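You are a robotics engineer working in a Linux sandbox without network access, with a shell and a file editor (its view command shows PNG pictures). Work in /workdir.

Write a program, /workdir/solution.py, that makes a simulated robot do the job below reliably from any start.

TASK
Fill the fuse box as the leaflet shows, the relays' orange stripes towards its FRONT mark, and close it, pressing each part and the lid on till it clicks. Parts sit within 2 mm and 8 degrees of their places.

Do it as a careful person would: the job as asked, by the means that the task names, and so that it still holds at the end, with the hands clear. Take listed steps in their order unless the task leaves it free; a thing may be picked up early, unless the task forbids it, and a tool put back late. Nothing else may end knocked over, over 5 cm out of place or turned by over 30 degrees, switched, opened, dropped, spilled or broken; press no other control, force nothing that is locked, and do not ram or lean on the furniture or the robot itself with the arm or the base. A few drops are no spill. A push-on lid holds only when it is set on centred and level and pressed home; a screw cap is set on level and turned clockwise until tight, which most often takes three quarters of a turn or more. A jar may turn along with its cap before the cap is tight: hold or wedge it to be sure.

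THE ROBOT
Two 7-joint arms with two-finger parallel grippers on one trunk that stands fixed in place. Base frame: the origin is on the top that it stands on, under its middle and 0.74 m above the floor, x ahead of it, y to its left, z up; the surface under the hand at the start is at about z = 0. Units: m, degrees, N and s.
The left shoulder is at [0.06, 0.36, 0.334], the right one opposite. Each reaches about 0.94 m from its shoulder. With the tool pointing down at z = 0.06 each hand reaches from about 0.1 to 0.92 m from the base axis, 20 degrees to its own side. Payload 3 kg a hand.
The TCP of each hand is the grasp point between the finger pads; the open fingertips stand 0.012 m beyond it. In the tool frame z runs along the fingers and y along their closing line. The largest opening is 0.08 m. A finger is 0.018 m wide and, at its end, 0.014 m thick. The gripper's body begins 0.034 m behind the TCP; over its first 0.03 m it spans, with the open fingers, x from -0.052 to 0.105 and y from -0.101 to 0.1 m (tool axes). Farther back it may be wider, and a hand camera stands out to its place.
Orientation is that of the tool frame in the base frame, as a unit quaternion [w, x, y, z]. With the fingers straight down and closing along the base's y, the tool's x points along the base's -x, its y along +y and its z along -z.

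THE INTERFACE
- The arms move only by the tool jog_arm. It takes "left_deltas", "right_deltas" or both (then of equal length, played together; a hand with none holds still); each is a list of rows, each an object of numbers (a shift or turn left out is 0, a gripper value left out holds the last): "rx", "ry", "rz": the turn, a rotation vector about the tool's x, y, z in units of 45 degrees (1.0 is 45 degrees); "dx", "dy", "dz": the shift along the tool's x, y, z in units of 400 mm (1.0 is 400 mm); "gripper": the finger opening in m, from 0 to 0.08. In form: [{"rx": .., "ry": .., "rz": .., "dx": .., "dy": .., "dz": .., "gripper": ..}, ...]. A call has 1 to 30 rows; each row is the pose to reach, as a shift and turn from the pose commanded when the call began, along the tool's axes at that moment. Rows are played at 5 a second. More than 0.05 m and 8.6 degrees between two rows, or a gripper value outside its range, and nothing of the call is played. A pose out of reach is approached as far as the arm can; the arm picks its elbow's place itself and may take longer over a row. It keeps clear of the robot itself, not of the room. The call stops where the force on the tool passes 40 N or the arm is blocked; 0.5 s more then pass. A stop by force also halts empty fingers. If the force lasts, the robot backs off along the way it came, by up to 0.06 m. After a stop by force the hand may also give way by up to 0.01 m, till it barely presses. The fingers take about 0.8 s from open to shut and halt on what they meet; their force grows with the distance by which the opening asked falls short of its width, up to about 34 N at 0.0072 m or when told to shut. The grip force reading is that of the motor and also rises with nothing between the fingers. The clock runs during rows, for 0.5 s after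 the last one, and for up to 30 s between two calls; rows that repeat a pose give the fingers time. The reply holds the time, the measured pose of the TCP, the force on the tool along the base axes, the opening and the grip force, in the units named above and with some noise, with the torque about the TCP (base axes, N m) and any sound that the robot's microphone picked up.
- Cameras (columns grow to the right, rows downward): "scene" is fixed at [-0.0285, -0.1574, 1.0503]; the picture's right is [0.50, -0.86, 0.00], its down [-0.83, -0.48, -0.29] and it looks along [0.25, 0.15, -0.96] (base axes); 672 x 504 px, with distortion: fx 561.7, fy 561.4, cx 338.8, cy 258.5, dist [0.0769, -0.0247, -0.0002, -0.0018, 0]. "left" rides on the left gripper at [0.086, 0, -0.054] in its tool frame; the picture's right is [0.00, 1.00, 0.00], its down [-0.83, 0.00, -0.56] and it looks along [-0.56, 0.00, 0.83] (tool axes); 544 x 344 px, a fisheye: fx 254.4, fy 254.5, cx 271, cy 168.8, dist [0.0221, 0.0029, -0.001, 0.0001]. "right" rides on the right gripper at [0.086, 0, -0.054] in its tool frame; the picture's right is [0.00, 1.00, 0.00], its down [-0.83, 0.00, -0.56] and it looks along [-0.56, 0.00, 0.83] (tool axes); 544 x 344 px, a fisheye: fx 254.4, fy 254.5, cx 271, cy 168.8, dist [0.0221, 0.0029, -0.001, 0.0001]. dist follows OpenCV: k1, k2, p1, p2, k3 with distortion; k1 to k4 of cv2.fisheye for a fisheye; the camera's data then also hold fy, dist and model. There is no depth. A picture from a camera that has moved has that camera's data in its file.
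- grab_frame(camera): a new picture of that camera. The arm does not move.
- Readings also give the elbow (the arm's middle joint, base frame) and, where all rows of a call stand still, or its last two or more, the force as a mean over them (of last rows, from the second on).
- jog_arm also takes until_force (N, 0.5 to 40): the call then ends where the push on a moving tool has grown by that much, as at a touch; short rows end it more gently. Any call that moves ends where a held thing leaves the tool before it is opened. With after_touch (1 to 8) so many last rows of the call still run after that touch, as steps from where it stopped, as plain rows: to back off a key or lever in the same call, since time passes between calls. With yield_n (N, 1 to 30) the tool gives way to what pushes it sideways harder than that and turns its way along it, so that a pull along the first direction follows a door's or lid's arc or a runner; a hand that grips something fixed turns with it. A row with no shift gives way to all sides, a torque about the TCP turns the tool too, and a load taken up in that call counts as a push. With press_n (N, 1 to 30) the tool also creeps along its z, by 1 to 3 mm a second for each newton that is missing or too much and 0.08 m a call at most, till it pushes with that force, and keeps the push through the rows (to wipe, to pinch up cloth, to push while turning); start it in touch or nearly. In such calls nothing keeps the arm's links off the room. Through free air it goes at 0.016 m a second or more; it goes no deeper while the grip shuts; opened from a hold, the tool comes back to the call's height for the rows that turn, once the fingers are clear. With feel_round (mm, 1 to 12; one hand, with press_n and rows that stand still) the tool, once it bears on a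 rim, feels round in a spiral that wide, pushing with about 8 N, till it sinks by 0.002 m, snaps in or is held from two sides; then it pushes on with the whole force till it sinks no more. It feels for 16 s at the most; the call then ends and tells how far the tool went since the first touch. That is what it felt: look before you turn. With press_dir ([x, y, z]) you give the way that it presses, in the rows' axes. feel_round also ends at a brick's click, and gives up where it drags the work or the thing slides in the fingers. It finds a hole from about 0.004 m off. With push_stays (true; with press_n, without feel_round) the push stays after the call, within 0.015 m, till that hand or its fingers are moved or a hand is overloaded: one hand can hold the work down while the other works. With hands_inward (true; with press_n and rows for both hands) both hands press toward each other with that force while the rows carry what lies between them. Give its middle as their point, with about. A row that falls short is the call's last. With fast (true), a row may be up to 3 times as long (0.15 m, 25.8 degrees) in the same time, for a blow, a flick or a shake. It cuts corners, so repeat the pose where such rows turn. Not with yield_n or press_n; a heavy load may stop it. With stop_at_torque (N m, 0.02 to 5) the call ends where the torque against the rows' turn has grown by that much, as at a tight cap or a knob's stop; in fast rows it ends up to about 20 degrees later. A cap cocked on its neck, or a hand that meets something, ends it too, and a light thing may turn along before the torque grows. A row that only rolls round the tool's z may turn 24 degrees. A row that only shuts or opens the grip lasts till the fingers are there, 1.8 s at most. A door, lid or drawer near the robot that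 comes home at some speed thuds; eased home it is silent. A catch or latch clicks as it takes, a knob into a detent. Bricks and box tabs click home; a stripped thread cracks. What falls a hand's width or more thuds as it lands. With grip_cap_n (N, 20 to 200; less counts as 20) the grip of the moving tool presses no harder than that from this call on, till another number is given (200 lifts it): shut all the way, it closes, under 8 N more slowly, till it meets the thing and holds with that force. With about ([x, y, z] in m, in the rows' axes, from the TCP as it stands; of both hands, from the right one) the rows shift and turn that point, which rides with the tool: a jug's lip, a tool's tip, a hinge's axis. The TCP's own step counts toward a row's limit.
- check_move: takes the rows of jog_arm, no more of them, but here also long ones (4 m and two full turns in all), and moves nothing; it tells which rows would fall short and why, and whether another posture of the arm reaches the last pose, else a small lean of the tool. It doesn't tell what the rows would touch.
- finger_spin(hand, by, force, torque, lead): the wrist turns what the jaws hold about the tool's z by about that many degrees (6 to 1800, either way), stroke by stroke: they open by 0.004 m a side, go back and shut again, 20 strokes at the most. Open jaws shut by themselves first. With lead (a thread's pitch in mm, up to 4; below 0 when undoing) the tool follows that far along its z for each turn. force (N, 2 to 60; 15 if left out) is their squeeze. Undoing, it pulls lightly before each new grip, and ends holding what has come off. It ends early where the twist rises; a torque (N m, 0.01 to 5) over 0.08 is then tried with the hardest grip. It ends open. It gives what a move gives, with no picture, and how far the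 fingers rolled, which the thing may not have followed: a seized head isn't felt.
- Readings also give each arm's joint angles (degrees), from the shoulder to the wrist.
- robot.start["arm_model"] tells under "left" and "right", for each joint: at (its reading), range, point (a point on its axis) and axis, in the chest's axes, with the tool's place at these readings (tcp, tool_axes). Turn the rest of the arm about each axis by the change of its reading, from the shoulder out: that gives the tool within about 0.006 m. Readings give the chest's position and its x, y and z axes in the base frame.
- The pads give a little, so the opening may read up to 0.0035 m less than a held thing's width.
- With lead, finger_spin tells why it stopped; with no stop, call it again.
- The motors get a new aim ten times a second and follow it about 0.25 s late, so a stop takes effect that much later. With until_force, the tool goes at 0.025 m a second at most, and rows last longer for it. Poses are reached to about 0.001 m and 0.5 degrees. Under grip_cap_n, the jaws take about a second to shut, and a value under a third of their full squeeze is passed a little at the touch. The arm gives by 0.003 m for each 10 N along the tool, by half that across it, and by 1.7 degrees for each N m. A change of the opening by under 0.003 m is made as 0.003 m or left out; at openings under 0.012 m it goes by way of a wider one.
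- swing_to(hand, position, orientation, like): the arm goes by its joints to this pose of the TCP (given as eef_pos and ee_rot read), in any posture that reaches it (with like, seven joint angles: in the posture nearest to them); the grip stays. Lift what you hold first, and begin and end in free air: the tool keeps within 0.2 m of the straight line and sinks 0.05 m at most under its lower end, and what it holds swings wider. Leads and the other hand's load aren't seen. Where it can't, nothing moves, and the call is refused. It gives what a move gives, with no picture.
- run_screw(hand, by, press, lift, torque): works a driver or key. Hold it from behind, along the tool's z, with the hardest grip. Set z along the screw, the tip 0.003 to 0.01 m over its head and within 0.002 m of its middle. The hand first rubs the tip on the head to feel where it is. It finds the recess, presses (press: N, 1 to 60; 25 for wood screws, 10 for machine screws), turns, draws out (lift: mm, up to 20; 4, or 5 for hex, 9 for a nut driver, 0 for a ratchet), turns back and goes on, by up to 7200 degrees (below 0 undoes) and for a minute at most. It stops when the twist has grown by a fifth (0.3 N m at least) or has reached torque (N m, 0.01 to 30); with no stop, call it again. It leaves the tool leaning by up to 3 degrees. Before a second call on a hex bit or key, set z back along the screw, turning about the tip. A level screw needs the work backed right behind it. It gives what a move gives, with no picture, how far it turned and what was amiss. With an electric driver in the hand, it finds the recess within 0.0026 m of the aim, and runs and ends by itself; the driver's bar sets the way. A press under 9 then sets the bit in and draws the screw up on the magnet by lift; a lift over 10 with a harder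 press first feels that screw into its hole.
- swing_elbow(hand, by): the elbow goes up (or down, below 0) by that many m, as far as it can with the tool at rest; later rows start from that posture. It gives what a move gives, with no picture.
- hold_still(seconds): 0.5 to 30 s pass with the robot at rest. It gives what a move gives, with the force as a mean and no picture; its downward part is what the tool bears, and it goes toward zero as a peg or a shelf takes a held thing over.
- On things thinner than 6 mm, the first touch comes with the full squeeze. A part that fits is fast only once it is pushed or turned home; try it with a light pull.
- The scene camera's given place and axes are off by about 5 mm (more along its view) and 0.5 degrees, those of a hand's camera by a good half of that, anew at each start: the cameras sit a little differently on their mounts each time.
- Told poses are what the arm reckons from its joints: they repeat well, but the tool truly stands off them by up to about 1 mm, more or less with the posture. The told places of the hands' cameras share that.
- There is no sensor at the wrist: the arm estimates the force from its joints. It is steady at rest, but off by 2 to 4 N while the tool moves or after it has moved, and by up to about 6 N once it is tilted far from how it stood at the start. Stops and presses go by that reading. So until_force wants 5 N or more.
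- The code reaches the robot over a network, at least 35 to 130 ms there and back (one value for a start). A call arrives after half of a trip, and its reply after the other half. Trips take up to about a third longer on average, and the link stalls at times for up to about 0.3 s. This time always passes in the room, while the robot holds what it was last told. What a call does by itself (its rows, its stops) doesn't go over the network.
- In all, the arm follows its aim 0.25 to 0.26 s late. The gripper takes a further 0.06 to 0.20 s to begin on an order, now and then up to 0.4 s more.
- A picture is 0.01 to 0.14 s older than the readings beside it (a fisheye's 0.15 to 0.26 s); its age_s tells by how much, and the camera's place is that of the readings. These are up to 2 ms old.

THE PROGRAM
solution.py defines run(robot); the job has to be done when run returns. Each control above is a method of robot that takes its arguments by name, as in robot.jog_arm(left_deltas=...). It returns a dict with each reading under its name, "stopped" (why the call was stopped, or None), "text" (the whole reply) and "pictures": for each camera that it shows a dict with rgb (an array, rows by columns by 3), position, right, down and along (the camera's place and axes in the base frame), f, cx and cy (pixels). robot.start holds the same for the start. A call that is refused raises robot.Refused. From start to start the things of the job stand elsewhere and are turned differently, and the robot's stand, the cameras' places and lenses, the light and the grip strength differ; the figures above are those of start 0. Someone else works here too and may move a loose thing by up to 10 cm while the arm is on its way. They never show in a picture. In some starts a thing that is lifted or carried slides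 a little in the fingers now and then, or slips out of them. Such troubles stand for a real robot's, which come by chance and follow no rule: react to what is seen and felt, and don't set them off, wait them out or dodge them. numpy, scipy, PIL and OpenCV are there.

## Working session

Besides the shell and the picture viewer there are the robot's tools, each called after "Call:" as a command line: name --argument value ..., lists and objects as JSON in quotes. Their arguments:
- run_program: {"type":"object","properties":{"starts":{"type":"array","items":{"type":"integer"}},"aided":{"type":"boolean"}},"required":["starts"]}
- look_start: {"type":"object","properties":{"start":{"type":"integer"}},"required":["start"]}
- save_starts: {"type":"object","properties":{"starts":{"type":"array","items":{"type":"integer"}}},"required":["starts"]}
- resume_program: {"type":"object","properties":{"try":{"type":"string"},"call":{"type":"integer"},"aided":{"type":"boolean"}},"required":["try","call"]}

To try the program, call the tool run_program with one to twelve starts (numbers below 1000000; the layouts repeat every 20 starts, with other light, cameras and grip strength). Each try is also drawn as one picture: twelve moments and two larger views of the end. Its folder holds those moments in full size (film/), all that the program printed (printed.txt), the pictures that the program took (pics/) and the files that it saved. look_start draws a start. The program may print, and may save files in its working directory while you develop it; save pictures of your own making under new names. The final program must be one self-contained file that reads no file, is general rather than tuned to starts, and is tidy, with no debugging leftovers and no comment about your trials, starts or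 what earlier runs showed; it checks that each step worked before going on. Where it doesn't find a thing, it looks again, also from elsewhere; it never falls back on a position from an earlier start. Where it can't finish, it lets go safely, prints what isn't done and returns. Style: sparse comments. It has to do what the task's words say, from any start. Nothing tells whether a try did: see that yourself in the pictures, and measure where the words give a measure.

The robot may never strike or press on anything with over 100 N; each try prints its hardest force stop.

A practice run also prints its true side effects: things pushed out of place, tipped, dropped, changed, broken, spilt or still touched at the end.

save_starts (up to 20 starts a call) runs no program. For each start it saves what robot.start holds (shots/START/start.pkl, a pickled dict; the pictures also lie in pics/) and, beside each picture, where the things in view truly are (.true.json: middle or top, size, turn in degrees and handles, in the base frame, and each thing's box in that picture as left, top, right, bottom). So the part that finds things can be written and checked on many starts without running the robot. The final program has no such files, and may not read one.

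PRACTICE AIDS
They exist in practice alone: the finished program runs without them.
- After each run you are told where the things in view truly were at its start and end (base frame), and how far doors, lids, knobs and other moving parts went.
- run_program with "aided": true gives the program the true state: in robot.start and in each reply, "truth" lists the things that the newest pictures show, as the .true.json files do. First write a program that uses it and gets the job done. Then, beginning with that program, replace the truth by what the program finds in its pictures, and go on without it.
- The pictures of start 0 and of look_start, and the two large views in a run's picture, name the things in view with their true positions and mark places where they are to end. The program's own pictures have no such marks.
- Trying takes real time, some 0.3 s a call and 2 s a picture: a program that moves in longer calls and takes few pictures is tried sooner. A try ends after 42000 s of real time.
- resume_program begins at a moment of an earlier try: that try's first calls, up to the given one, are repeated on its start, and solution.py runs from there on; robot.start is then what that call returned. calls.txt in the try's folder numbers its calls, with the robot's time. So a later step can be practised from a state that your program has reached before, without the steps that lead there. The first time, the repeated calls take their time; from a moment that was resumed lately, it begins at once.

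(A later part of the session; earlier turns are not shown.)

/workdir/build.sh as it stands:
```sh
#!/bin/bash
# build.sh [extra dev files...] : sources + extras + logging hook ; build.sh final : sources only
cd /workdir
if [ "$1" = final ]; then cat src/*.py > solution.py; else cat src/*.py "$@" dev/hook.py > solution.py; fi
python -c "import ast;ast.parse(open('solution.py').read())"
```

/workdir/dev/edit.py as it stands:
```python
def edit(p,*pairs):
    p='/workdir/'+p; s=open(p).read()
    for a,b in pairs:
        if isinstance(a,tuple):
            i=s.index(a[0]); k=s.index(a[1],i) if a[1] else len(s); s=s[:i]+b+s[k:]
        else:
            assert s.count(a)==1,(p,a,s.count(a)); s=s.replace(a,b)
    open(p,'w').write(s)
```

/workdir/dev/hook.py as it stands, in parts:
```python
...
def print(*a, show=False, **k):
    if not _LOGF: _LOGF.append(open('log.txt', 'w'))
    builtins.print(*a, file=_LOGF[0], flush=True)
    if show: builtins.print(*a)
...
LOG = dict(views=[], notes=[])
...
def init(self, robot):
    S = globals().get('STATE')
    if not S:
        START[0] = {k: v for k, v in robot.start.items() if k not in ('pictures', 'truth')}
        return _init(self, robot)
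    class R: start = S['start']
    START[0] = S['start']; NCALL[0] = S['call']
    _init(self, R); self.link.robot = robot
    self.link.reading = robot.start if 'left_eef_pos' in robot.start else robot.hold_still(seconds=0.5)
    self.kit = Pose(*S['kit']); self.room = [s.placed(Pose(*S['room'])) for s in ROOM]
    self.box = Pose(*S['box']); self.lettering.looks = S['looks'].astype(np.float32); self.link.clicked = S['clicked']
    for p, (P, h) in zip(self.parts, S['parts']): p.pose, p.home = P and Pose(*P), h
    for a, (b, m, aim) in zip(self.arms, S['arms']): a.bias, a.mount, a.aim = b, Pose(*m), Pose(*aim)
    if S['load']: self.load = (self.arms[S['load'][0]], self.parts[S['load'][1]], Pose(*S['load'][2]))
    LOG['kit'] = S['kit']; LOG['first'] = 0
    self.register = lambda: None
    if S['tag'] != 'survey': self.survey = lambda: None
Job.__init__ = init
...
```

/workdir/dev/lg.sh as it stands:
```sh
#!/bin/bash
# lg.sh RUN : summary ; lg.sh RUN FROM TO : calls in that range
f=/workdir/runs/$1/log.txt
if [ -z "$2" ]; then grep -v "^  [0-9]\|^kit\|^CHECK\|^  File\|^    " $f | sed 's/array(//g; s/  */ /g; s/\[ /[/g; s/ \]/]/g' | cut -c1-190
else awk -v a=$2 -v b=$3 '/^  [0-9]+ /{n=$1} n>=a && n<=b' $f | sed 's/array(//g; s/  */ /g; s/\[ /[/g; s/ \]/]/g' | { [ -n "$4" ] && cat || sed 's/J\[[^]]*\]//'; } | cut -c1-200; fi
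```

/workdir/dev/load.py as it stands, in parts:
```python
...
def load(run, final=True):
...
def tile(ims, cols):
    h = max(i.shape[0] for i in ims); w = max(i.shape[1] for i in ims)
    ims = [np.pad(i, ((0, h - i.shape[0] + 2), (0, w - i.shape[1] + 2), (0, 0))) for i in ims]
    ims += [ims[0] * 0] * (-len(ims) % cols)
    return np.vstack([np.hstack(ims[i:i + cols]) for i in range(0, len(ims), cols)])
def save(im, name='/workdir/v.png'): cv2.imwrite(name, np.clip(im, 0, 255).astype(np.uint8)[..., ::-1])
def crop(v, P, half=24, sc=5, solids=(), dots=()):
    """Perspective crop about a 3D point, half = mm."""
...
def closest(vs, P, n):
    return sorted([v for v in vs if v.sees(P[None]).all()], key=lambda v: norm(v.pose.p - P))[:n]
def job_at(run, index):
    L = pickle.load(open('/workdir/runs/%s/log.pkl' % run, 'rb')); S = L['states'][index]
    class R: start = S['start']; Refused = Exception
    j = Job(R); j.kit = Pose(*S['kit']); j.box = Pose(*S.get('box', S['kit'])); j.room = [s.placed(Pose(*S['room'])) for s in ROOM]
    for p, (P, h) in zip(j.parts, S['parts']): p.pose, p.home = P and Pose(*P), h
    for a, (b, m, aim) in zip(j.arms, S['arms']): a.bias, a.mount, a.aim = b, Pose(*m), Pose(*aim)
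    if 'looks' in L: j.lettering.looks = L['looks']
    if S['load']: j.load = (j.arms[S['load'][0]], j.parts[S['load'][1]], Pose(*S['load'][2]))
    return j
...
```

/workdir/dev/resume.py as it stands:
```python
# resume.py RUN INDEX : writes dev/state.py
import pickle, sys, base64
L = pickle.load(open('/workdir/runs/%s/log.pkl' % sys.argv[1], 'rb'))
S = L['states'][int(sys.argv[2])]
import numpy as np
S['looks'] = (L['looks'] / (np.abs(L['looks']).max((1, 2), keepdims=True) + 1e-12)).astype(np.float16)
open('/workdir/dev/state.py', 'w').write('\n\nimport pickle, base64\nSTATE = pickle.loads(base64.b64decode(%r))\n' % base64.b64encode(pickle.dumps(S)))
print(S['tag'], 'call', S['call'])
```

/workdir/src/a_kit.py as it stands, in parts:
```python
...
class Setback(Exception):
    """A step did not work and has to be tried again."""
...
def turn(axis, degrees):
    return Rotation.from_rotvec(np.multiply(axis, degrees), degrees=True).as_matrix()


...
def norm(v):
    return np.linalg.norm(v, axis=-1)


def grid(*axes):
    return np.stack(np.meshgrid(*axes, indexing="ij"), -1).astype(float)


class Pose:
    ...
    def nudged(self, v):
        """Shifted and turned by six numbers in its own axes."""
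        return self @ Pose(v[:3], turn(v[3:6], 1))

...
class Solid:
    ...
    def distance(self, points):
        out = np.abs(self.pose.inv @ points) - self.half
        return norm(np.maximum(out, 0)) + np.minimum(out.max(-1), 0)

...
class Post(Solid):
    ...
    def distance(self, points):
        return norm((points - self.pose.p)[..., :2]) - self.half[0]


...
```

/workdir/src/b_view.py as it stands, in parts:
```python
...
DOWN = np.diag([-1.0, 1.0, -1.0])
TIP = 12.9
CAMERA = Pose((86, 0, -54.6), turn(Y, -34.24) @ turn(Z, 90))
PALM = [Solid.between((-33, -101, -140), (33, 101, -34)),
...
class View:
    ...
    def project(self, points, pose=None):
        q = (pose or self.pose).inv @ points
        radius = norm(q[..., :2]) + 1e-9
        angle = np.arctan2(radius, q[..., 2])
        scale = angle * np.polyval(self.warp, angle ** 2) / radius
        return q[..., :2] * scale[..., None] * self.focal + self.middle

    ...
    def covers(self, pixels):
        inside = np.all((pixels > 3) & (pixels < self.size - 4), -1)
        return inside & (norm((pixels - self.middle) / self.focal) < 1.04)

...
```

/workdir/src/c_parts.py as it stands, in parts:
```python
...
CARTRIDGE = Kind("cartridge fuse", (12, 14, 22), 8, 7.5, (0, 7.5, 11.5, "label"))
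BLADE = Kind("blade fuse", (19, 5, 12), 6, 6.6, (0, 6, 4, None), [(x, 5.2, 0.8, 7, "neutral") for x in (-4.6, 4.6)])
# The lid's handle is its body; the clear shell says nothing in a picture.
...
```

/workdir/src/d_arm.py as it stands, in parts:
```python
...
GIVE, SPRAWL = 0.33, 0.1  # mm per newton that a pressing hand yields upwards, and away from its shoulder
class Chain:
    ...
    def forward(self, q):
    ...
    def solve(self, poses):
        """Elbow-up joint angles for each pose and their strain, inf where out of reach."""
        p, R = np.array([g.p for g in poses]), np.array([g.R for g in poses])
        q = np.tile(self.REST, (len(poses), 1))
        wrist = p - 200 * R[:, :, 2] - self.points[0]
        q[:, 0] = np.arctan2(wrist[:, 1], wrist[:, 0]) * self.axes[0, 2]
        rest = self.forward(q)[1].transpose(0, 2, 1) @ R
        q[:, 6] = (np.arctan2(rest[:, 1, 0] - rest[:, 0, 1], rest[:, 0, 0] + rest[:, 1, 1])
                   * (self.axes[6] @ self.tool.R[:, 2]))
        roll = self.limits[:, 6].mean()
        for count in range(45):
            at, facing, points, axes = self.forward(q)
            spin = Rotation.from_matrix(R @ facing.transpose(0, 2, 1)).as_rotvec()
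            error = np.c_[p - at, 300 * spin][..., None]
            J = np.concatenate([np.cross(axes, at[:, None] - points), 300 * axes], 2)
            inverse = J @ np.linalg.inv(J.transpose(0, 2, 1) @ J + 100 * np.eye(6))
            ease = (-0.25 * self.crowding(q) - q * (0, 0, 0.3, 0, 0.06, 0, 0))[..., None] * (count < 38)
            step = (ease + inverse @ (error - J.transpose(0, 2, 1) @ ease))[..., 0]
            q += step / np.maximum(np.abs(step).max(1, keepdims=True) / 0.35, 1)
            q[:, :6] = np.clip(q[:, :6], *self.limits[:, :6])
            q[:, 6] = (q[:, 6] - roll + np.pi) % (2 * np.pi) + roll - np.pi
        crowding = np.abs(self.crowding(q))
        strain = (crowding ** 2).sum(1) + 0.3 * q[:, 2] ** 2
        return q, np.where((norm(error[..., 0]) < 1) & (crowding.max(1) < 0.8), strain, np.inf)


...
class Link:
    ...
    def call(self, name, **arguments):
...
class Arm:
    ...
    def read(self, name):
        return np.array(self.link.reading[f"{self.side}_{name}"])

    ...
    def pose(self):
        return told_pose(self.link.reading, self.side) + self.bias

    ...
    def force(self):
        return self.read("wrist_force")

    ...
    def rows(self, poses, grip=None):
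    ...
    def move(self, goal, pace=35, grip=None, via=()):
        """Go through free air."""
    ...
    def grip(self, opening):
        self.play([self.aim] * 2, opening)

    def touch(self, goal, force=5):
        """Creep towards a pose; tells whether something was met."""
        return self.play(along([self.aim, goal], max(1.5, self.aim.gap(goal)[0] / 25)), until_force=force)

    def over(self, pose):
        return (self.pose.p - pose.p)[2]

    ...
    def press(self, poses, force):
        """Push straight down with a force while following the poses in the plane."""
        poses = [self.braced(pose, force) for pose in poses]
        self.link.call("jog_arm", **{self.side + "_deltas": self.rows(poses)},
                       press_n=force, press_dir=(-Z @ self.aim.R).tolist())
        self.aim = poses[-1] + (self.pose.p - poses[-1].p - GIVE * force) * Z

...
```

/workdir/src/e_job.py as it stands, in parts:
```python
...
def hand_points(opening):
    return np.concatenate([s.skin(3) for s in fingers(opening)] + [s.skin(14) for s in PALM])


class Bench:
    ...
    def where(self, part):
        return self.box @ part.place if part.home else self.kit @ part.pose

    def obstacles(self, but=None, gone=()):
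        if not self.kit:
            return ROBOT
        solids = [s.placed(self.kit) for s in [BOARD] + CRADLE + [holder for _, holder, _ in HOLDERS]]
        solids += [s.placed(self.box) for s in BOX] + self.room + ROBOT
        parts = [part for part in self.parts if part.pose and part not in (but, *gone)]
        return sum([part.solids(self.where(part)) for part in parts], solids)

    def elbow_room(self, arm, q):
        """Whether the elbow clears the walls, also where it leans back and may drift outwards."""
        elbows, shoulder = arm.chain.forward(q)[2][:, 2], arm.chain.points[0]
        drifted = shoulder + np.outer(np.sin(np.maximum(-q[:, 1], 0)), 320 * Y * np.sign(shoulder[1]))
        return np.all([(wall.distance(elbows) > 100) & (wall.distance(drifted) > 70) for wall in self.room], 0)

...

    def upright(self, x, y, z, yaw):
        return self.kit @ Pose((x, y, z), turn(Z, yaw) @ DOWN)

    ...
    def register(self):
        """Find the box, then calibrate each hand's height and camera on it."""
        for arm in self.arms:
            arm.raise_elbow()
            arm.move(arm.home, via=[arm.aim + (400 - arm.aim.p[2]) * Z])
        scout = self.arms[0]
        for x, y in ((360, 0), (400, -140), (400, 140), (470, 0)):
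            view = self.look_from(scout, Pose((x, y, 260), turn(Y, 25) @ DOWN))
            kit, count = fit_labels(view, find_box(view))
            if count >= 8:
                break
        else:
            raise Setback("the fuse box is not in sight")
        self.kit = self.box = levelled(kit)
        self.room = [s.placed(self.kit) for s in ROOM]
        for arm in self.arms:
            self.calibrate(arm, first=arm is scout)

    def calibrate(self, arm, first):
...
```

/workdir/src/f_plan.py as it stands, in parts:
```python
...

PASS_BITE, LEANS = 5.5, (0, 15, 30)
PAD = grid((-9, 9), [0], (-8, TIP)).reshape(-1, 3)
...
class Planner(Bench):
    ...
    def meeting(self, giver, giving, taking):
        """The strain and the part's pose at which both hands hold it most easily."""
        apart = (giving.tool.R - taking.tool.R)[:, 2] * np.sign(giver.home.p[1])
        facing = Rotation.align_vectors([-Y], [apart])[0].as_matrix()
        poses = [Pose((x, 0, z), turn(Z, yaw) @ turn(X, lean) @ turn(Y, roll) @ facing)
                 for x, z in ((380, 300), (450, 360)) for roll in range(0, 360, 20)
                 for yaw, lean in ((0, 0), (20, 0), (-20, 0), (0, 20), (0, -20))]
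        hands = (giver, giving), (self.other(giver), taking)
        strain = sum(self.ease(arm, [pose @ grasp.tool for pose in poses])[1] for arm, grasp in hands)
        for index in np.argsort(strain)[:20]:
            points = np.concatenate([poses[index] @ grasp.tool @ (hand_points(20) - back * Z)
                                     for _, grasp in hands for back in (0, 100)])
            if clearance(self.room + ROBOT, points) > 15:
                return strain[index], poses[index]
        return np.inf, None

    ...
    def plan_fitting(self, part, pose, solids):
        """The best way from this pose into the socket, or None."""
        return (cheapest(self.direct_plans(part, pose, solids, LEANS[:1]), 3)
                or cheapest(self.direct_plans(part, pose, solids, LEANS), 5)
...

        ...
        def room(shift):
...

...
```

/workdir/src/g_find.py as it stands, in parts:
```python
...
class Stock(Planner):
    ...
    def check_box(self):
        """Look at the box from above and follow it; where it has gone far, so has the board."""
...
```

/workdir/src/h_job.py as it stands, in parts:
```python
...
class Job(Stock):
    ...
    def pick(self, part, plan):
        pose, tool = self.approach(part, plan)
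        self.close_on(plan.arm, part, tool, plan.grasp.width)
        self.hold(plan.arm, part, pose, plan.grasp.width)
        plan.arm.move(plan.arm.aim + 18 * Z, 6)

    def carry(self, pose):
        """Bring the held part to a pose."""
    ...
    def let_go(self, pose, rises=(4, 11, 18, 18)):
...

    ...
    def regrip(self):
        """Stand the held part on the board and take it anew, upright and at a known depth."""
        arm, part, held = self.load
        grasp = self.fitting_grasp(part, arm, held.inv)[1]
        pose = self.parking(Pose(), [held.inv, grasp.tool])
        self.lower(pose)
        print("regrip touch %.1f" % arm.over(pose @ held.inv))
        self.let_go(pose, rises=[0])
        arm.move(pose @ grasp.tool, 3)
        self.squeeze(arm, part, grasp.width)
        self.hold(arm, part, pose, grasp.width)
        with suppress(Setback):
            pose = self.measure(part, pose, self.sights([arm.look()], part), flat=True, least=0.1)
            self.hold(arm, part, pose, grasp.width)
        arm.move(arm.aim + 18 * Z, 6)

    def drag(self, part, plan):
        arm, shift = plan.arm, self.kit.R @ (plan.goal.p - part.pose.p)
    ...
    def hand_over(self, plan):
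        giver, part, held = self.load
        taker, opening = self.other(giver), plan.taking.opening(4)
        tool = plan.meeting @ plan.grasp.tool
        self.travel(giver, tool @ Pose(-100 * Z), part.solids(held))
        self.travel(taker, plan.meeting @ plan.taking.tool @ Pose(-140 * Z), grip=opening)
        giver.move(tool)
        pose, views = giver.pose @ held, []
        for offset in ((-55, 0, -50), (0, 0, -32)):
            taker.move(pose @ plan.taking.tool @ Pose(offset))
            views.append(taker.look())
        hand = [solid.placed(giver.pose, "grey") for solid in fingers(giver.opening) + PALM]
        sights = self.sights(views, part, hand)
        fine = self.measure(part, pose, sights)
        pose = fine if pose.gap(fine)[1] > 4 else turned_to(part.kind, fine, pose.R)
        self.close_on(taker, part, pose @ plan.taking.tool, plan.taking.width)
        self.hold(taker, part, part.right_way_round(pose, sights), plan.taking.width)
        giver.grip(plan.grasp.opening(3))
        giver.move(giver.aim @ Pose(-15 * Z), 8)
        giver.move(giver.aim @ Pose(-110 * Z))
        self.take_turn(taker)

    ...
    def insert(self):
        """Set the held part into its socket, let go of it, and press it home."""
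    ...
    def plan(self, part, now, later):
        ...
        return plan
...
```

```bash
cd /workdir && python dev/brief.py 027_start308 | cut -c1-220 | tail -n +12 | head -16; python dev/brief.py 027_start322 | cut -c1-160 | sed -n '4,14p';  python dev/brief.py 027_start335 | cut -c1-160 | tail -n +12; grep "^box" runs/027_start308/log.txt | head -4
```

```text
350 572s red cartr fit left 1.0 q0.50 L19 o5.7 p-0.1* f0.3 t0.1* e0.1 HOME 
376 608s red blade fit left 1.5 q0.56 L23 o6.4 p5.8 f3.7 t0.0* e0.0 HOME 
403 652s blue blade fit left 1.2 q-0.09 
   !410 the blue blade fuse is not where it was seen q0.08 find[1216] ( ([ 57.7 , -228.14, 31. ]), ([-0., -0., 1.]), ([-0.71, 0.71, 0. ])) 
433 707s blue blade fit left 1.2 q0.69 
   !446 the left hand fell short 
   !451 a part slipped out of the fingers q-0.88 find[] None  find[1870] ( ([ 76.63, -238.35, 14.5 ]), ([ 0.9 , -0.43, -0. ]), ([0.43, 0.9 ,  
536 900s blue blade aside left 6.8 q0.84 
   !547 the fingers met something beside the blue blade fuse q0.83 
568 968s blue blade aside left 6.8 q0.75 
   !580 the fingers met something beside the blue blade fuse q0.83 
603 1036s blue blade drag right 0.0 q0.81 q0.81 
631 1096s blue blade aside left 5.3 q0.82 
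   !643 the fingers met something beside the blue blade fuse q0.81 
663 1163s blue blade aside left 5.3 q0.76 
   !674 the fingers met something beside the blue blade fuse q0.81 
152 333s grey cube fit right 0.9 q0.45 L26 o6.4 p3.9 f3.9 t0.1* e0.1 HOME 
177 373s black cube aside right 2.2 q0.38 
195 433s black cube fit right 0.9 q0.51 L29 o7.0 p4.2 f4.0 t0.0* e0.0 HOME 
221 475s blue micro fit right 0.9 q0.81 L26 o6.3 p2.8 f3.4 t0.2* e0.2 HOME 
246 512s white micro fit right 0.9 q0.71 L24 o10.6 o6.9 p3.1 f3.4 t0.1* e0.1 HOME 
272 553s blue micro fit right 1.0 q0.80 L19 o6.4 p3.9 f4.1 t0.1* e0.1 HOME 
296 590s green cartr fit right 1.0 q0.48 L18 o5.3 p-0.2* f0.2 t-0.4* e-0.4 HOME 
322 627s pink cartr pass left 2.1 q0.87 
   !341 the right hand was stopped on its way 
   !349 the left hand was stopped on its way q0.85 
376 733s pink cartr pass left 1.9 q0.91 
351 599s red cartr fit left 1.0 q0.58 L18 o6.6 p1.4 f1.5 t-0.6* e-0.6 HOME 
377 637s red blade fit left 1.6 q0.58 L22 o6.9 p3.7 f3.3 t0.2* e0.2 HOME 
405 679s blue blade fit left 1.3 q0.65 L24 o7.3 o6.7 p5.9 f6.5 t0.1* e0.1 HOME 
435 727s orang blade fit left 1.1 q0.65 L22 o7.3 o7.0 p6.4 f5.9 t3.9 t2.8 t2.3 e0.1 HOME 
472 791s yello blade fit left 1.0 q0.68 L22 o7.3 o6.4 p5.8 f5.9 t2.4 t2.1 t0.4* e0.4 HOME 
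508 850s red blade fit left 1.0 q0.55 L21 o6.9 p3.9 f3.7 t-0.1* e-0.1 HOME 
536 890s green blade fit left 1.0 q0.61 L20 o6.4 p4.3 f4.3 t1.7 t2.0* t0.0* e0.0 HOME 
566 935s brown blade aside left 6.4 q0.37 
586 981s brown blade pass right 3.6 q0.75 q0.21 RG-0.5 q0.35 L19 o7.1 o6.7 p6.5 f5.8 t2.3 t2.2 t0.3* e0.3 HOME 
649 1097s blue blade aside left 5.3 q0.88 
667 1134s blue blade pass right 3.6 q0.83 q0.66 RG0.7 q0.61 L15 o6.9 p6.4 f5.8 t0.3* e0.3 HOME 
727 1242s black lid fit left 0.8 q0.70 L20 o1.8 p0.6* f0.6 t0.5* e0.5 HOME 
real 2296 cpu 100 views 91
box 18 [ 0.4  -0.18 -0.22] [ 0.26 -0.78 -0.22]
box 0 [0. 0. 0.] [ 0.26 -0.78  0.  ]
box 2 [  7.6  221.71   5.22] [  7.85 220.93   5.22]
box 1 [ 2.01 -0.02 -0.  ] [ 2.26 -0.81 -0.  ]
```

```bash
cd /workdir && dev/lg.sh 027_start308 441 456 | cut -c1-140; dev/lg.sh 027_start322 333 349 J | cut -c1-260 | tail -17
```

```text
 441 view 65
measure blue blade fuse flat q0.69 rough [1.6 -1.4 -0.] [-0. -0. 4.8] fine [0.6 -0.6 -0.] [0. -0. 0.2]
 442 723s l jog2 p[314.1 -239.3 54.] r[-0.4 0.2 -45.] F[1 -1 -1] w13.0  
 443 726s l jog11 p[314.8 -239.1 38.3] r[-0.4 0.2 -45.] F[3 0 1] w13.0  
 444 728s l jog2 p[314.6 -239.3 38.3] r[-0.4 0.2 -45.] F[2 -2 0] w4.2  
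held [0.24 -0. 7.73] [-0.13 0. 180.]
 445 729s l jog5 p[313.9 -237.5 51.2] r[-0.1 0.1 -45.] F[2 2 -13] w4.2  
 446 730s l jog2 p[314.4 -237.6 51.] r[-0.1 0. -45.] F[1 2 -14] w4.2  
SETBACK the left hand fell short
 447 732s l jog5 p[315. -237. 85.3] r[-0.1 0.1 -45.] F[1 4 -16] w4.2  
 448 733s l jog2 p[315.1 -237.1 85.4] r[-0.1 0.1 -45.] F[2 4 -16] w4.2  
 449 734s l jog2 p[315.2 -237.4 106.] r[-0.1 0.1 -45.] F[2 5 -15] w4.2  
 450 735s l jog2 p[315.2 -237.5 106.1] r[-0.1 0.1 -45.] F[2 5 -15] w4.2  
 451 737s l swi0 p[315.3 -237.6 106.1] r[0. 0.2 -45.] F[1 4 -14] w4.2  
 REFUSED a part slipped out of the fingers
SETBACK a part slipped out of the fingers
 454 742s l jog5 p[421.3 119.1 137.2] r[-0.8 0.5 -44.] F[1 -1 -2] w0.0  
 456 745s l jog16 p[535.1 359.3 429.7] r[0. -0.1 0.] F[0 -3 -1] w0.0  
 333 650s l jog2 p[313.7 -102. 47.6] r[0.4 -0.1 -94.2] F[0 1 3] w22.0 J[40 29 19 130 -23 24 -16] 
 334 653s l jog11 p[313.5 -102.4 31.5] r[0.3 -0.1 -94.2] F[0 0 2] w22.0 J[41 31 17 129 -25 23 -15] 
 335 654s l jog2 p[313.5 -102.4 31.5] r[0.3 -0.1 -94.2] F[0 0 2] w12.8 J[41 31 17 129 -25 23 -15] 
held [-16.94 -0. 14.18] [-0. 89.91 -0.]
 336 656s l jog5 p[313.2 -102.5 49.3] r[0.3 -0.1 -94.2] F[0 1 1] w12.8 J[40 29 19 130 -23 24 -16] 
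CHECK 19 hand_over call 336
 337 658s l jog6 p[313.1 -102.6 95.8] r[0.4 -0.1 -94.2] F[1 0 2] w12.8 J[36 22 23 131 -18 30 -20] 
 339 662s l jog17 p[436.1 92. 339.5] r[-68.8 7.5 -58.] F[0 -1 2] w12.8 J[0 1 13 127 55 94 -71] 
 341 666s r jog15 p[465.5 -148.1 373.3] r[33.9 41.6 -18.4] F[-1 1 0] w20.0 J[30 -2 -20 121 43 95 20] stopped in row 13 (right hand): the arm was blocked; the commanded pose is now the measured one 
SETBACK the right hand was stopped on its way
 342 667s r jog5 p[476.6 -163.8 388.7] r[33.8 41.9 -18.1] F[-1 2 -1] w20.0 J[28 -1 -22 117 42 98 20] stopped in row 5 (right hand): the arm was blocked (hand on something outside); the commanded pose 
 343 669s l jog5 p[453.7 112.7 351.8] r[-68.8 7.6 -58.1] F[0 -1 3] w12.8 J[-2 2 12 123 53 97 -70] 
 345 672s r jog13 p[534.7 -360. 428.8] r[0.2 0.1 0.] F[-1 0 0] w20.0 J[22 -16 -19 121 -5 75 4] 
 347 678s l jog18 p[535. 360.5 429.] r[0. 0.3 -0.1] F[-1 1 0] w12.8 J[-12 -16 11 121 3 75 -3] 
 349 681s l jog19 p[473.1 331.2 330.1] r[-26.3 26.4 -20.] F[1 0 2] w12.8 J[-11 -3 6 121 18 95 -30] stopped in row 9 (left hand): the arm was blocked (hand on something outside); the commanded pose is 
SETBACK the left hand was stopped on its way
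```

```bash
cd /workdir && cat > dev/t1.py <<'EOF'
exec(open('/workdir/dev/load.py').read())
j = job_at('027_start322', 19); R, L = j.arms
print(j.kit.p, j.room[1].pose.p - j.room[1].half)
for arm, q in ((R, [30, -2, -20, 121, 43, 95, 20]), (R, [28, -1, -22, 117, 42, 98, 20]), (L, [-11, -3, 6, 121, 18, 95, -30]), (L, [-12, -16, 11, 121, 3, 75, -3]), (L, [-2, 2, 12, 123, 53, 97, -70])):
    p, Rm, pts, ax = arm.chain.forward(np.radians([q])); T = Pose(p[0], Rm[0])
    print(p[0].round(), 'pts', pts[0, 3:].round().tolist(), 'tool', (T.inv @ pts[0, 4:]).round().tolist(), 'wall', j.room[1].distance(np.r_[pts[0, 3:], T @ np.array([[0, 0, -210.], [0, 0, -270]])]).round(), 'hand', j.room[1].distance(T @ hand_points(20)).min().round())
L8, vs = load('027_start308'); j = job_at('027_start308', 1)
P = j.kit @ (57.7, -228.1, 22)
save(tile([crop(v, P, 26, 6) for v in closest(vs[:66], P, 9)[::2] + closest(vs[9:21], P, 3)], 4))
EOF
python dev/t1.py
```

```text
[205.81  40.14   0.  ] [ 637.25 -859.65   -0.  ]
[ 461. -142.  369.] pts [[132.0, -351.0, 653.0], [501.0, -284.0, 538.0], [501.0, -284.0, 538.0], [515.0, -202.0, 427.0]] tool [[83.0, -30.0, -207.0], [83.0, -30.0, -207.0], [0.0, 0.0, -100.0]] wall [507. 137. 137. 123.  64.  31.] hand 31.0
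[ 482. -170.  387.] pts [[137.0, -354.0, 651.0], [516.0, -313.0, 557.0], [516.0, -313.0, 557.0], [534.0, -231.0, 446.0]] tool [[83.0, -30.0, -207.0], [83.0, -30.0, -207.0], [0.0, 0.0, -100.0]] wall [501. 122. 122. 104.  48.  17.] hand 11.0
[474. 330. 334.] pts [[126.0, 364.0, 654.0], [502.0, 398.0, 546.0], [502.0, 398.0, 546.0], [523.0, 365.0, 413.0]] tool [[76.0, -44.0, -207.0], [76.0, -44.0, -207.0], [0.0, 0.0, -100.0]] wall [510. 134. 134. 113.  59.  29.] hand 41.0
[533. 357. 431.] pts [[54.0, 343.0, 660.0], [446.0, 354.0, 639.0], [446.0, 354.0, 639.0], [534.0, 357.0, 531.0]] tool [[88.0, -4.0, -207.0], [88.0, -4.0, -207.0], [0.0, 0.0, -100.0]] wall [582. 190. 190. 103. 102. 102.] hand 49.0
[455. 115. 354.] pts [[152.0, 346.0, 647.0], [509.0, 282.0, 495.0], [509.0, 282.0, 495.0], [512.0, 186.0, 395.0]] tool [[30.0, -83.0, -207.0], [30.0, -83.0, -207.0], [0.0, 0.0, -100.0]] wall [484. 128. 128. 124.  61.  26.] hand 24.0
```

View /workdir/v.png

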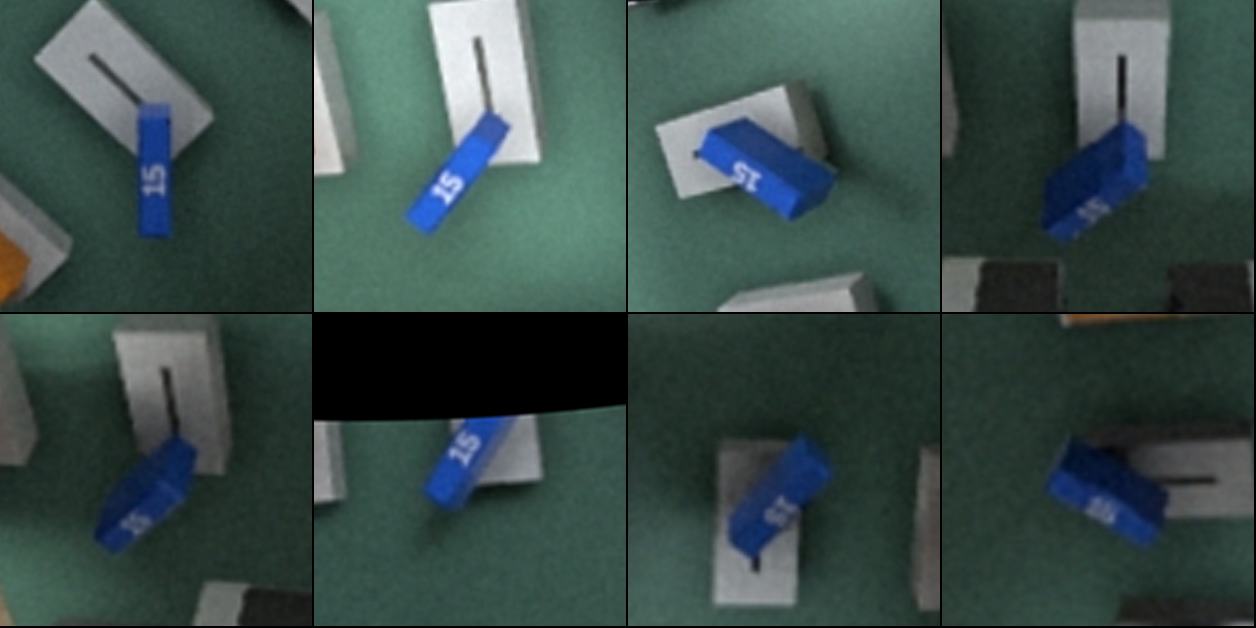

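```bash
cd /workdir && grep CHECK runs/027_start308/log.txt | grep "call 433" && cat > dev/exp5.py <<'EOF'


def run(robot):
    job = Job(robot); R, L = job.arms; arm = L; arm.aim = start = arm.pose
    def pull(moves, force=8):
        poses = [Pose(start.p * (1, 1, 0) + arm.aim.p * Z, start.R).nudged(m) for m in moves]
        job.link.call("jog_arm", left_deltas=arm.rows(poses), press_n=force, press_dir=(Z @ arm.aim.R).tolist())
        arm.aim = poses[-1] + (arm.pose.p - poses[-1].p + GIVE * force) * Z
        out.append('%s:%.1f/%d/%.2f' % (tag, arm.over(start), arm.force[2], arm.read('wrist_torque')[2]))
        return arm.over(start) > 9
    out = []; e = np.eye(6); wave = np.array([1, 0, -1, 0] * 3 + [0])[:, None]; slow = np.sin(np.arange(25) * np.pi / 6)[:, None]
    for tag, moves in (('still', 0 * wave * e[5]), ('z4', 4 * wave * e[5]), ('z8', 8 * wave * e[5]), ('y3', 3 * wave * e[4]), ('x3', 3 * wave * e[3]),
                       ('z15', 15 * slow * e[5]), ('z15', 15 * slow * e[5]), ('y8', 8 * slow * e[4]), ('x8', 8 * slow * e[3])):
        if pull(moves): break
    print(*out, show=True)
    job.load = None; arm.grip(13); arm.move(arm.aim + 30 * Z); job.check_box()
EOF
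python dev/resume.py 027_start308 $(grep CHECK runs/027_start308/log.txt | grep "call 433" | awk '{print $2}') && ./build.sh dev/state.py dev/exp5.py
```

```text
Traceback (most recent call last):
  File "/workdir/dev/resume.py", line 4, in <module>
    S = L['states'][int(sys.argv[2])]
                        ~~~~~~~~^^^
IndexError: list index out of range
```

Call:
resume_program --try "027_start308" --call 444 --aided true

```text
start 308: the program ran to its end; ended at 735 s after 5 calls; force stops 1, the hardest at 40 N; side effects: none; picture: runs/028_start308/film.png
truly, at the start (base frame, m): black cube relay middle [0.297, 0.225, 0.031], turned -90.0 degrees; grey cube relay middle [0.367, 0.225, 0.031], turned -90.0 degrees; black cube relay middle [0.227, 0.225, 0.031], turned -90.0 degrees; blue micro relay middle [0.367, 0.158, 0.031], turned -90.0 degrees; white micro relay middle [0.227, 0.158, 0.031], turned -90.0 degrees; blue micro relay middle [0.297, 0.158, 0.031], turned -90.0 degrees; green cartridge fuse middle [0.432, -0.192, 0.023], turned -90.0 degrees; pink cartridge fuse middle [0.382, -0.17, 0.023], turned -90.0 degrees; yellow cartridge fuse middle [0.432, -0.238, 0.023], turned -90.0 degrees; blue cartridge fuse middle [0.382, -0.26, 0.023], turned -90.0 degrees; red cartridge fuse middle [0.382, -0.215, 0.023], turned -90.0 degrees; red blade fuse middle [0.302, -0.198, 0.023], turned -90.0 degrees; blue blade fuse middle [0.239, -0.253, 0.015], turned -8.0 degrees; orange blade fuse middle [0.302, -0.27, 0.023], turned -90.0 degrees; yellow blade fuse middle [0.227, -0.162, 0.023], turned -90.0 degrees; red blade fuse middle [0.227, -0.27, 0.023], turned -90.0 degrees
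truly, at the end (base frame, m): black cube relay middle [0.293, -0.035, 0.045], turned -90.0 degrees; grey cube relay middle [0.294, 0.009, 0.045], turned -91.0 degrees; black cube relay middle [0.295, 0.053, 0.045], turned -91.0 degrees; blue micro relay middle [0.292, -0.127, 0.045], turned -91.0 degrees; white micro relay middle [0.292, -0.099, 0.045], turned -91.0 degrees; blue micro relay middle [0.293, -0.071, 0.045], turned -91.0 degrees; green cartridge fuse middle [0.254, 0.054, 0.052], turned -91.0 degrees; pink cartridge fuse middle [0.253, 0.011, 0.052], turned -91.0 degrees; yellow cartridge fuse middle [0.252, -0.033, 0.052], turned -91.0 degrees; blue cartridge fuse middle [0.252, -0.076, 0.052], turned -91.0 degrees; red cartridge fuse middle [0.251, -0.119, 0.052], turned -91.0 degrees; red blade fuse middle [0.216, 0.063, 0.049], turned -91.0 degrees; blue blade fuse middle [0.297, -0.277, 0.017], turned -106.0 degrees; orange blade fuse middle [0.283, -0.323, 0.003], turned -175.0 degrees; yellow blade fuse middle [0.21, -0.166, 0.015], turned -127.0 degrees; red blade fuse middle [0.147, -0.353, 0.003], turned 121.0 degrees
Stopped: a part slipped out of the fingers. Not fitted: black cube relay, grey cube relay, black cube relay, blue micro relay, white micro relay, blue micro relay, green cartridge fuse, pink cartridge fuse, yellow cartridge fuse, blue cartridge fuse, red cartridge fuse, red blade fuse, blue blade fuse, orange blade fuse, yellow blade fuse, red blade fuse, green blade fuse, brown blade fuse, blue blade fuse, black lid
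real 37 cpu 0 views 0
```

```bash
cd /workdir && grep CHECK runs/027_start308/log.txt | grep "call 433"; python - <<'EOF'
import pickle
L = pickle.load(open('/workdir/runs/027_start308/log.pkl', 'rb')); print(len(L['states']), [(i, s['tag'], s['call']) for i, s in enumerate(L['states']) if 400 < s['call'] < 460])
EOF
ls -la runs/027_start308/ dev/exp5.py | head -14
```

```text
42 [(25, 'advance blue blade fuse', 403), (26, 'search blue blade fuse', 418), (27, 'advance blue blade fuse', 434)]
-rw-r--r-- 1 agent agent  700 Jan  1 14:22 dev/exp5.py

runs/027_start308/:
total 2128
drwxr-xr-x  4 agent agent    4096 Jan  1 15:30 .
drwxr-xr-x 57 agent agent    4096 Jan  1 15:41 ..
-rw-r--r--  1 agent agent   15804 Jan  1  1970 calls.txt
drwxr-xr-x  2 agent agent    4096 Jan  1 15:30 film
-rw-r--r--  1 agent agent 1362129 Jan  1  1970 film.png
-rw-r--r--  1 agent agent  605952 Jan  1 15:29 log.pkl
-rw-r--r--  1 agent agent   66282 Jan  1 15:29 log.txt
drwxr-xr-x  2 agent agent   12288 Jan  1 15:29 pics
-rw-r--r--  1 agent agent     773 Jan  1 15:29 printed.txt
-rw-r--r--  1 agent agent   89196 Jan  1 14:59 solution.py
```

```bash
cd /workdir && cat > dev/exp5.py <<'EOF'


def run(robot):
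    job = Job(robot); R, L = job.arms; arm = L; arm.aim = start = arm.pose
    def pull(moves, force=8):
        poses = [Pose(start.p * (1, 1, 0) + arm.aim.p * Z, start.R).nudged(m) for m in moves]
        job.link.call("jog_arm", left_deltas=arm.rows(poses), press_n=force, press_dir=(Z @ arm.aim.R).tolist())
        arm.aim = poses[-1] + (arm.pose.p - poses[-1].p + GIVE * force) * Z
        out.append('%s:%.1f/%d/%.2f' % (tag, arm.over(start), arm.force[2], arm.read('wrist_torque')[2]))
        return arm.over(start) > 9
    out = []; e = np.eye(6); wave = np.array([1, 0, -1, 0] * 3 + [0])[:, None]; slow = np.sin(np.arange(25) * np.pi / 6)[:, None]
    for tag, moves in (('still', 0 * wave * e[5]), ('z4', 4 * wave * e[5]), ('z8', 8 * wave * e[5]), ('y3', 3 * wave * e[4]), ('x3', 3 * wave * e[3]),
                       ('z15', 15 * slow * e[5]), ('z15', 15 * slow * e[5]), ('y8', 8 * slow * e[4]), ('x8', 8 * slow * e[3])):
        if pull(moves): break
    print(*out, show=True)
    job.load = None; arm.grip(13); arm.move(arm.aim + 30 * Z); job.check_box()
EOF
python dev/resume.py 027_start308 27 && ./build.sh dev/state.py dev/exp5.py && echo built
```

```text
advance blue blade fuse call 434
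built
```

Call:
resume_program --try "027_start308" --call 444 --aided true

```text
start 308: the program ran to its end; ended at 779 s after 16 calls; force stops 0; side effects: none; picture: runs/029_start308/film.png
truly, at the start (base frame, m): black cube relay middle [0.297, 0.225, 0.031], turned -90.0 degrees; grey cube relay middle [0.367, 0.225, 0.031], turned -90.0 degrees; black cube relay middle [0.227, 0.225, 0.031], turned -90.0 degrees; blue micro relay middle [0.367, 0.158, 0.031], turned -90.0 degrees; white micro relay middle [0.227, 0.158, 0.031], turned -90.0 degrees; blue micro relay middle [0.297, 0.158, 0.031], turned -90.0 degrees; green cartridge fuse middle [0.432, -0.192, 0.023], turned -90.0 degrees; pink cartridge fuse middle [0.382, -0.17, 0.023], turned -90.0 degrees; yellow cartridge fuse middle [0.432, -0.238, 0.023], turned -90.0 degrees; blue cartridge fuse middle [0.382, -0.26, 0.023], turned -90.0 degrees; red cartridge fuse middle [0.382, -0.215, 0.023], turned -90.0 degrees; red blade fuse middle [0.302, -0.198, 0.023], turned -90.0 degrees; blue blade fuse middle [0.239, -0.253, 0.015], turned -8.0 degrees; orange blade fuse middle [0.302, -0.27, 0.023], turned -90.0 degrees; yellow blade fuse middle [0.227, -0.162, 0.023], turned -90.0 degrees; red blade fuse middle [0.227, -0.27, 0.023], turned -90.0 degrees
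truly, at the end (base frame, m): black cube relay middle [0.297, -0.013, 0.045], turned -90.0 degrees; grey cube relay middle [0.297, 0.031, 0.045], turned -90.0 degrees; black cube relay middle [0.298, 0.075, 0.045], turned -90.0 degrees; blue micro relay middle [0.297, -0.105, 0.045], turned -90.0 degrees; white micro relay middle [0.297, -0.077, 0.045], turned -90.0 degrees; blue micro relay middle [0.297, -0.049, 0.045], turned -90.0 degrees; green cartridge fuse middle [0.257, 0.076, 0.052], turned -90.0 degrees; pink cartridge fuse middle [0.256, 0.033, 0.052], turned -90.0 degrees; yellow cartridge fuse middle [0.256, -0.01, 0.052], turned -90.0 degrees; blue cartridge fuse middle [0.256, -0.054, 0.052], turned -90.0 degrees; red cartridge fuse middle [0.256, -0.097, 0.052], turned -91.0 degrees; red blade fuse middle [0.219, 0.084, 0.049], turned -90.0 degrees; blue blade fuse middle [0.239, -0.253, 0.015], turned -9.0 degrees; orange blade fuse middle [0.302, -0.27, 0.023], turned -90.0 degrees; yellow blade fuse middle [0.227, -0.162, 0.023], turned -90.0 degrees; red blade fuse middle [0.227, -0.27, 0.023], turned -90.0 degrees
still:0.4/-7/-0.01 z4:0.6/-8/-0.05 z8:1.4/-6/0.05 y3:1.8/-10/-0.06 x3:2.4/-5/0.10 z15:3.7/-6/0.03 z15:5.7/-7/0.17 y8:7.9/-13/0.03 x8:37.7/0/0.03
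real 192 cpu 1 views 1
```

```bash
cd /workdir && cat > dev/t1.py <<'EOF'
exec(open('/workdir/dev/load.py').read())
out = []
for run in ('027_start335', '024_start209', '024_start205', '025_start317'):
    L, vs = load(run); kit = Pose(*L['kit'])
    for v in vs:
        a = v.pose.R[:, 2]
        out.append((a[0] + 0.6 * a[2], run, v, kit))
out.sort(key=lambda o: -o[0]); ims = []; last = []
for s, run, v, kit in out:
    if all(norm(v.pose.R[:, 2] - l) > 0.25 for l in last) and len(ims) < 4:
        last.append(v.pose.R[:, 2]); print(run, v.index, v.pose.p, v.pose.R[:, 2]); im = np.ascontiguousarray(v.rgb)
        for P in kit @ grid([430], range(-600, 900, 100), range(0, 800, 100)).reshape(-1, 3):
            px = v.project(P[None])
            if v.covers(px)[0]: cv2.circle(im, tuple(px[0].round().astype(int).tolist()), 2, (255, 0, 255) if round(P[2]) else (0, 255, 255), -1)
        ims.append(im)
save(tile(ims, 2))
EOF
python dev/t1.py
```

```text
024_start209 75 [383.78 -92.75 351.64] [0.78 0.6  0.2 ]
024_start205 147 [ 135.23 -104.08  136.52] [ 0.58 -0.01 -0.82]
024_start205 129 [357.09 108.61  91.93] [ 0.49  0.29 -0.82]
024_start209 89 [381.31 219.82  90.97] [ 0.49 -0.28 -0.83]
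```

View /workdir/v.png

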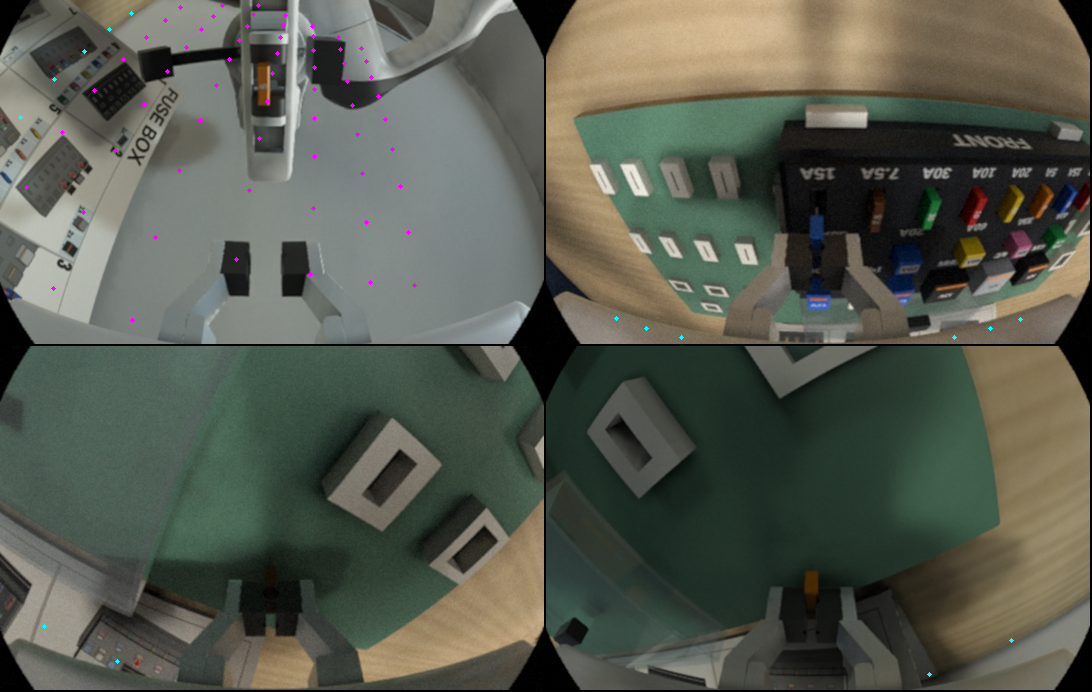

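```bash
cd /workdir && cat > dev/e1.py <<'EOF'
import sys; sys.path.insert(0, '/workdir/dev')
from edit import edit
edit('src/c_parts.py', ('(19, 5, 12), 6, 6.6,', '(19, 5, 12), 6, 7,'))
edit('src/a_kit.py', ('TIP = 12.9\n', 'TIP, WRIST = 12.9, -215\n'))
edit('src/d_arm.py',
 ('"""Push straight down with a force while following the poses in the plane."""', '"""Push straight down with a force, or pull with a negative one, while following the poses in the plane."""'),
 ('press_n=force, press_dir=(-Z @ self.aim.R).tolist())', 'press_n=abs(force), press_dir=(-np.sign(force) * Z @ self.aim.R).tolist())'),
 ('wrist = p - 200 * R[:, :, 2] - self.points[0]', 'wrist = p + WRIST * R[:, :, 2] - self.points[0]'))
edit('src/e_job.py',
 (('    def elbow_room', '    def upright'), '''    def off_walls(self, points, radius=85):
        return np.all([wall.distance(points) > radius for wall in self.room], 0)

    def ease(self, arm, poses):
        """Joint angles and strain for each pose; the strain is inf where the arm can't take it."""
        q, strain = arm.chain.solve(poses)
        p, R, joints, _ = arm.chain.forward(q)
        shoulder = arm.chain.points[0]
        # An elbow that leans back may drift outwards.
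        drifted = shoulder + np.outer(np.sin(np.maximum(-q[:, 1], 0)), 320 * Y * np.sign(shoulder[1]))
        clear = (self.off_walls(joints[:, 2], 100) & self.off_walls(drifted, 70)
                 & self.off_walls(joints[:, 5]) & self.off_walls(p + WRIST * R[:, :, 2]))
        return q, np.where(clear, strain, np.inf)

'''),
 ('''        for arm in self.arms:
            self.calibrate(arm, first=arm is scout)''', '''        for arm in self.arms:
            arm.home += min(0, self.kit.p[0] + 290 - arm.home.p[0]) * X
        for arm in self.arms:
            self.calibrate(arm, first=arm is scout)'''))
edit('src/f_plan.py',
 ('''        for index in np.argsort(strain)[:20]:''', '''        for _, grasp in hands:
            strain[~self.off_walls([pose @ grasp.tool @ ((WRIST - RUN_UP) * Z) for pose in poses])] = np.inf
        for index in np.argsort(strain)[:20]:'''),
 ('for back in (0, 100)])', 'for back in (0, RUN_UP)])'),
 ('PASS_BITE, LEANS = 5.5, (0, 15, 30)', 'PASS_BITE, RUN_UP, LEANS = 5.5, 130, (0, 15, 30)'))
edit('src/h_job.py',
 ('plan.taking.tool @ Pose(-140 * Z)', 'plan.taking.tool @ Pose(-RUN_UP * Z)'),
 ('''        plan.arm.move(plan.arm.aim + 18 * Z, 6)

''', '''        self.lift()

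    def lift(self):
        """Draw the held part up. Where it sticks, twist it to and fro under a pull too light to raise the board."""
        arm, part, held = self.load
        start, angles = arm.aim, (7, 14, 7, 0, -7, -14, -7, 0) * 3
        if arm.touch(start + 12 * Z, 8):
            for _ in range(8):
                arm.press([Pose(start.p, turn(Z, angle) @ start.R) for angle in angles], -8)
                print("twist %.1f" % arm.over(start), arm.force)
                if arm.over(start) > 13:
                    break
            else:
                self.let_go(arm.pose @ held)
                raise Setback(f"the {part.name} is stuck")
            arm.aim = Pose(arm.pose.p, start.R)

'''),
 ('''        arm.move(arm.aim + 18 * Z, 6)

    def drag''', '''        self.lift()

    def drag'''))
EOF
python dev/e1.py; grep -n "elbow_room\|    def carry" -A1 src/*.py | head; cat > dev/t3.py <<'EOF'
exec(open('/workdir/dev/load.py').read())
j = job_at('027_start322', 18); part = j.parts[7]; solids = j.obstacles(but=part)
for a in j.arms: a.home += min(0, j.kit.p[0] + 290 - a.home.p[0]) * X
t = time.time(); plan = j.plan_fitting(part, part.pose, solids) or j.plan(part, solids, solids)
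print(part.name, plan.action, plan.arm.side, plan.cost, time.time() - t, plan.meeting.p, (plan.meeting @ plan.grasp.tool).R[:, 2], (plan.meeting @ plan.taking.tool).R[:, 2])
EOF
python dev/t3.py
```

```text
src/e_job.py:39:    def elbow_room(self, arm, q):
src/e_job.py-40-        """Whether the elbow clears the walls, also where it leans back and may drift outwards."""
--
src/e_job.py:48:        return q, np.where(self.elbow_room(arm, q), strain, np.inf)
src/e_job.py-49-
--
src/h_job.py:79:    def carry(self, pose):
src/h_job.py-80-        """Bring the held part to a pose."""
pink cartridge fuse pass left 2.1258361081976584 8.151872396469116 [380.   0. 300.] [-0.58 -0.71 -0.41] [-0.58  0.71 -0.41]Traceback (most recent call last):
  File "/workdir/dev/e1.py", line 4, in <module>
    edit('src/a_kit.py', ('TIP = 12.9\n', 'TIP, WRIST = 12.9, -215\n'))
    ~~~~^^^^^^^^^^^^^^^^^^^^^^^^^^^^^^^^^^^^^^^^^^^^^^^^^^^^^^^^^^^^^^^
  File "/workdir/dev/edit.py", line 7, in edit
    assert s.count(a)==1,(p,a,s.count(a)); s=s.replace(a,b)
           ^^^^^^^^^^^^^
AssertionError: ('/workdir/src/a_kit.py', 'TIP = 12.9\n', 0)
```

```bash
cd /workdir && sed -i "/^edit('src\/c_parts.py', ('(19, 5, 12)/d; s#edit('src/a_kit.py', ('TIP#edit('src/b_view.py', ('TIP#" dev/e1.py && python dev/e1.py && python dev/t3.py && grep -n "^BLADE" src/c_parts.py | cut -c1-70
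```

```text
pink cartridge fuse pass left 2.1259349457336247 7.463247537612915 [380.   0. 300.] [-0.41 -0.86 -0.3 ] [-0.41  0.47 -0.79]
119:BLADE = Kind("blade fuse", (19, 5, 12), 6, 7, (0, 6, 4, None), [(x
```

```bash
cd /workdir && python - <<'EOF'
import sys; sys.path.insert(0, '/workdir/dev')
from edit import edit
edit('src/h_job.py', ('arm.aim, (7, 14, 7, 0, -7, -14, -7, 0) * 3', 'arm.aim, (0,) * 4 + (7, 14, 7, 0, -7, -14, -7, 0) * 3'))
edit('dev/hook.py', ("    LOG['kit'] = S['kit']; LOG['first'] = 0\n", "    LOG['kit'] = S['kit']; LOG['first'] = 0\n    for a in self.arms: a.home += min(0, S['room'][0][0] + 290 - a.home.p[0]) * X\n"))
edit('dev/load.py', ("    if 'looks' in L:", "    for a in j.arms: a.home += min(0, S['room'][0][0] + 290 - a.home.p[0]) * X\n    if 'looks' in L:"))
EOF
./build.sh && echo built
```

```text
built
```

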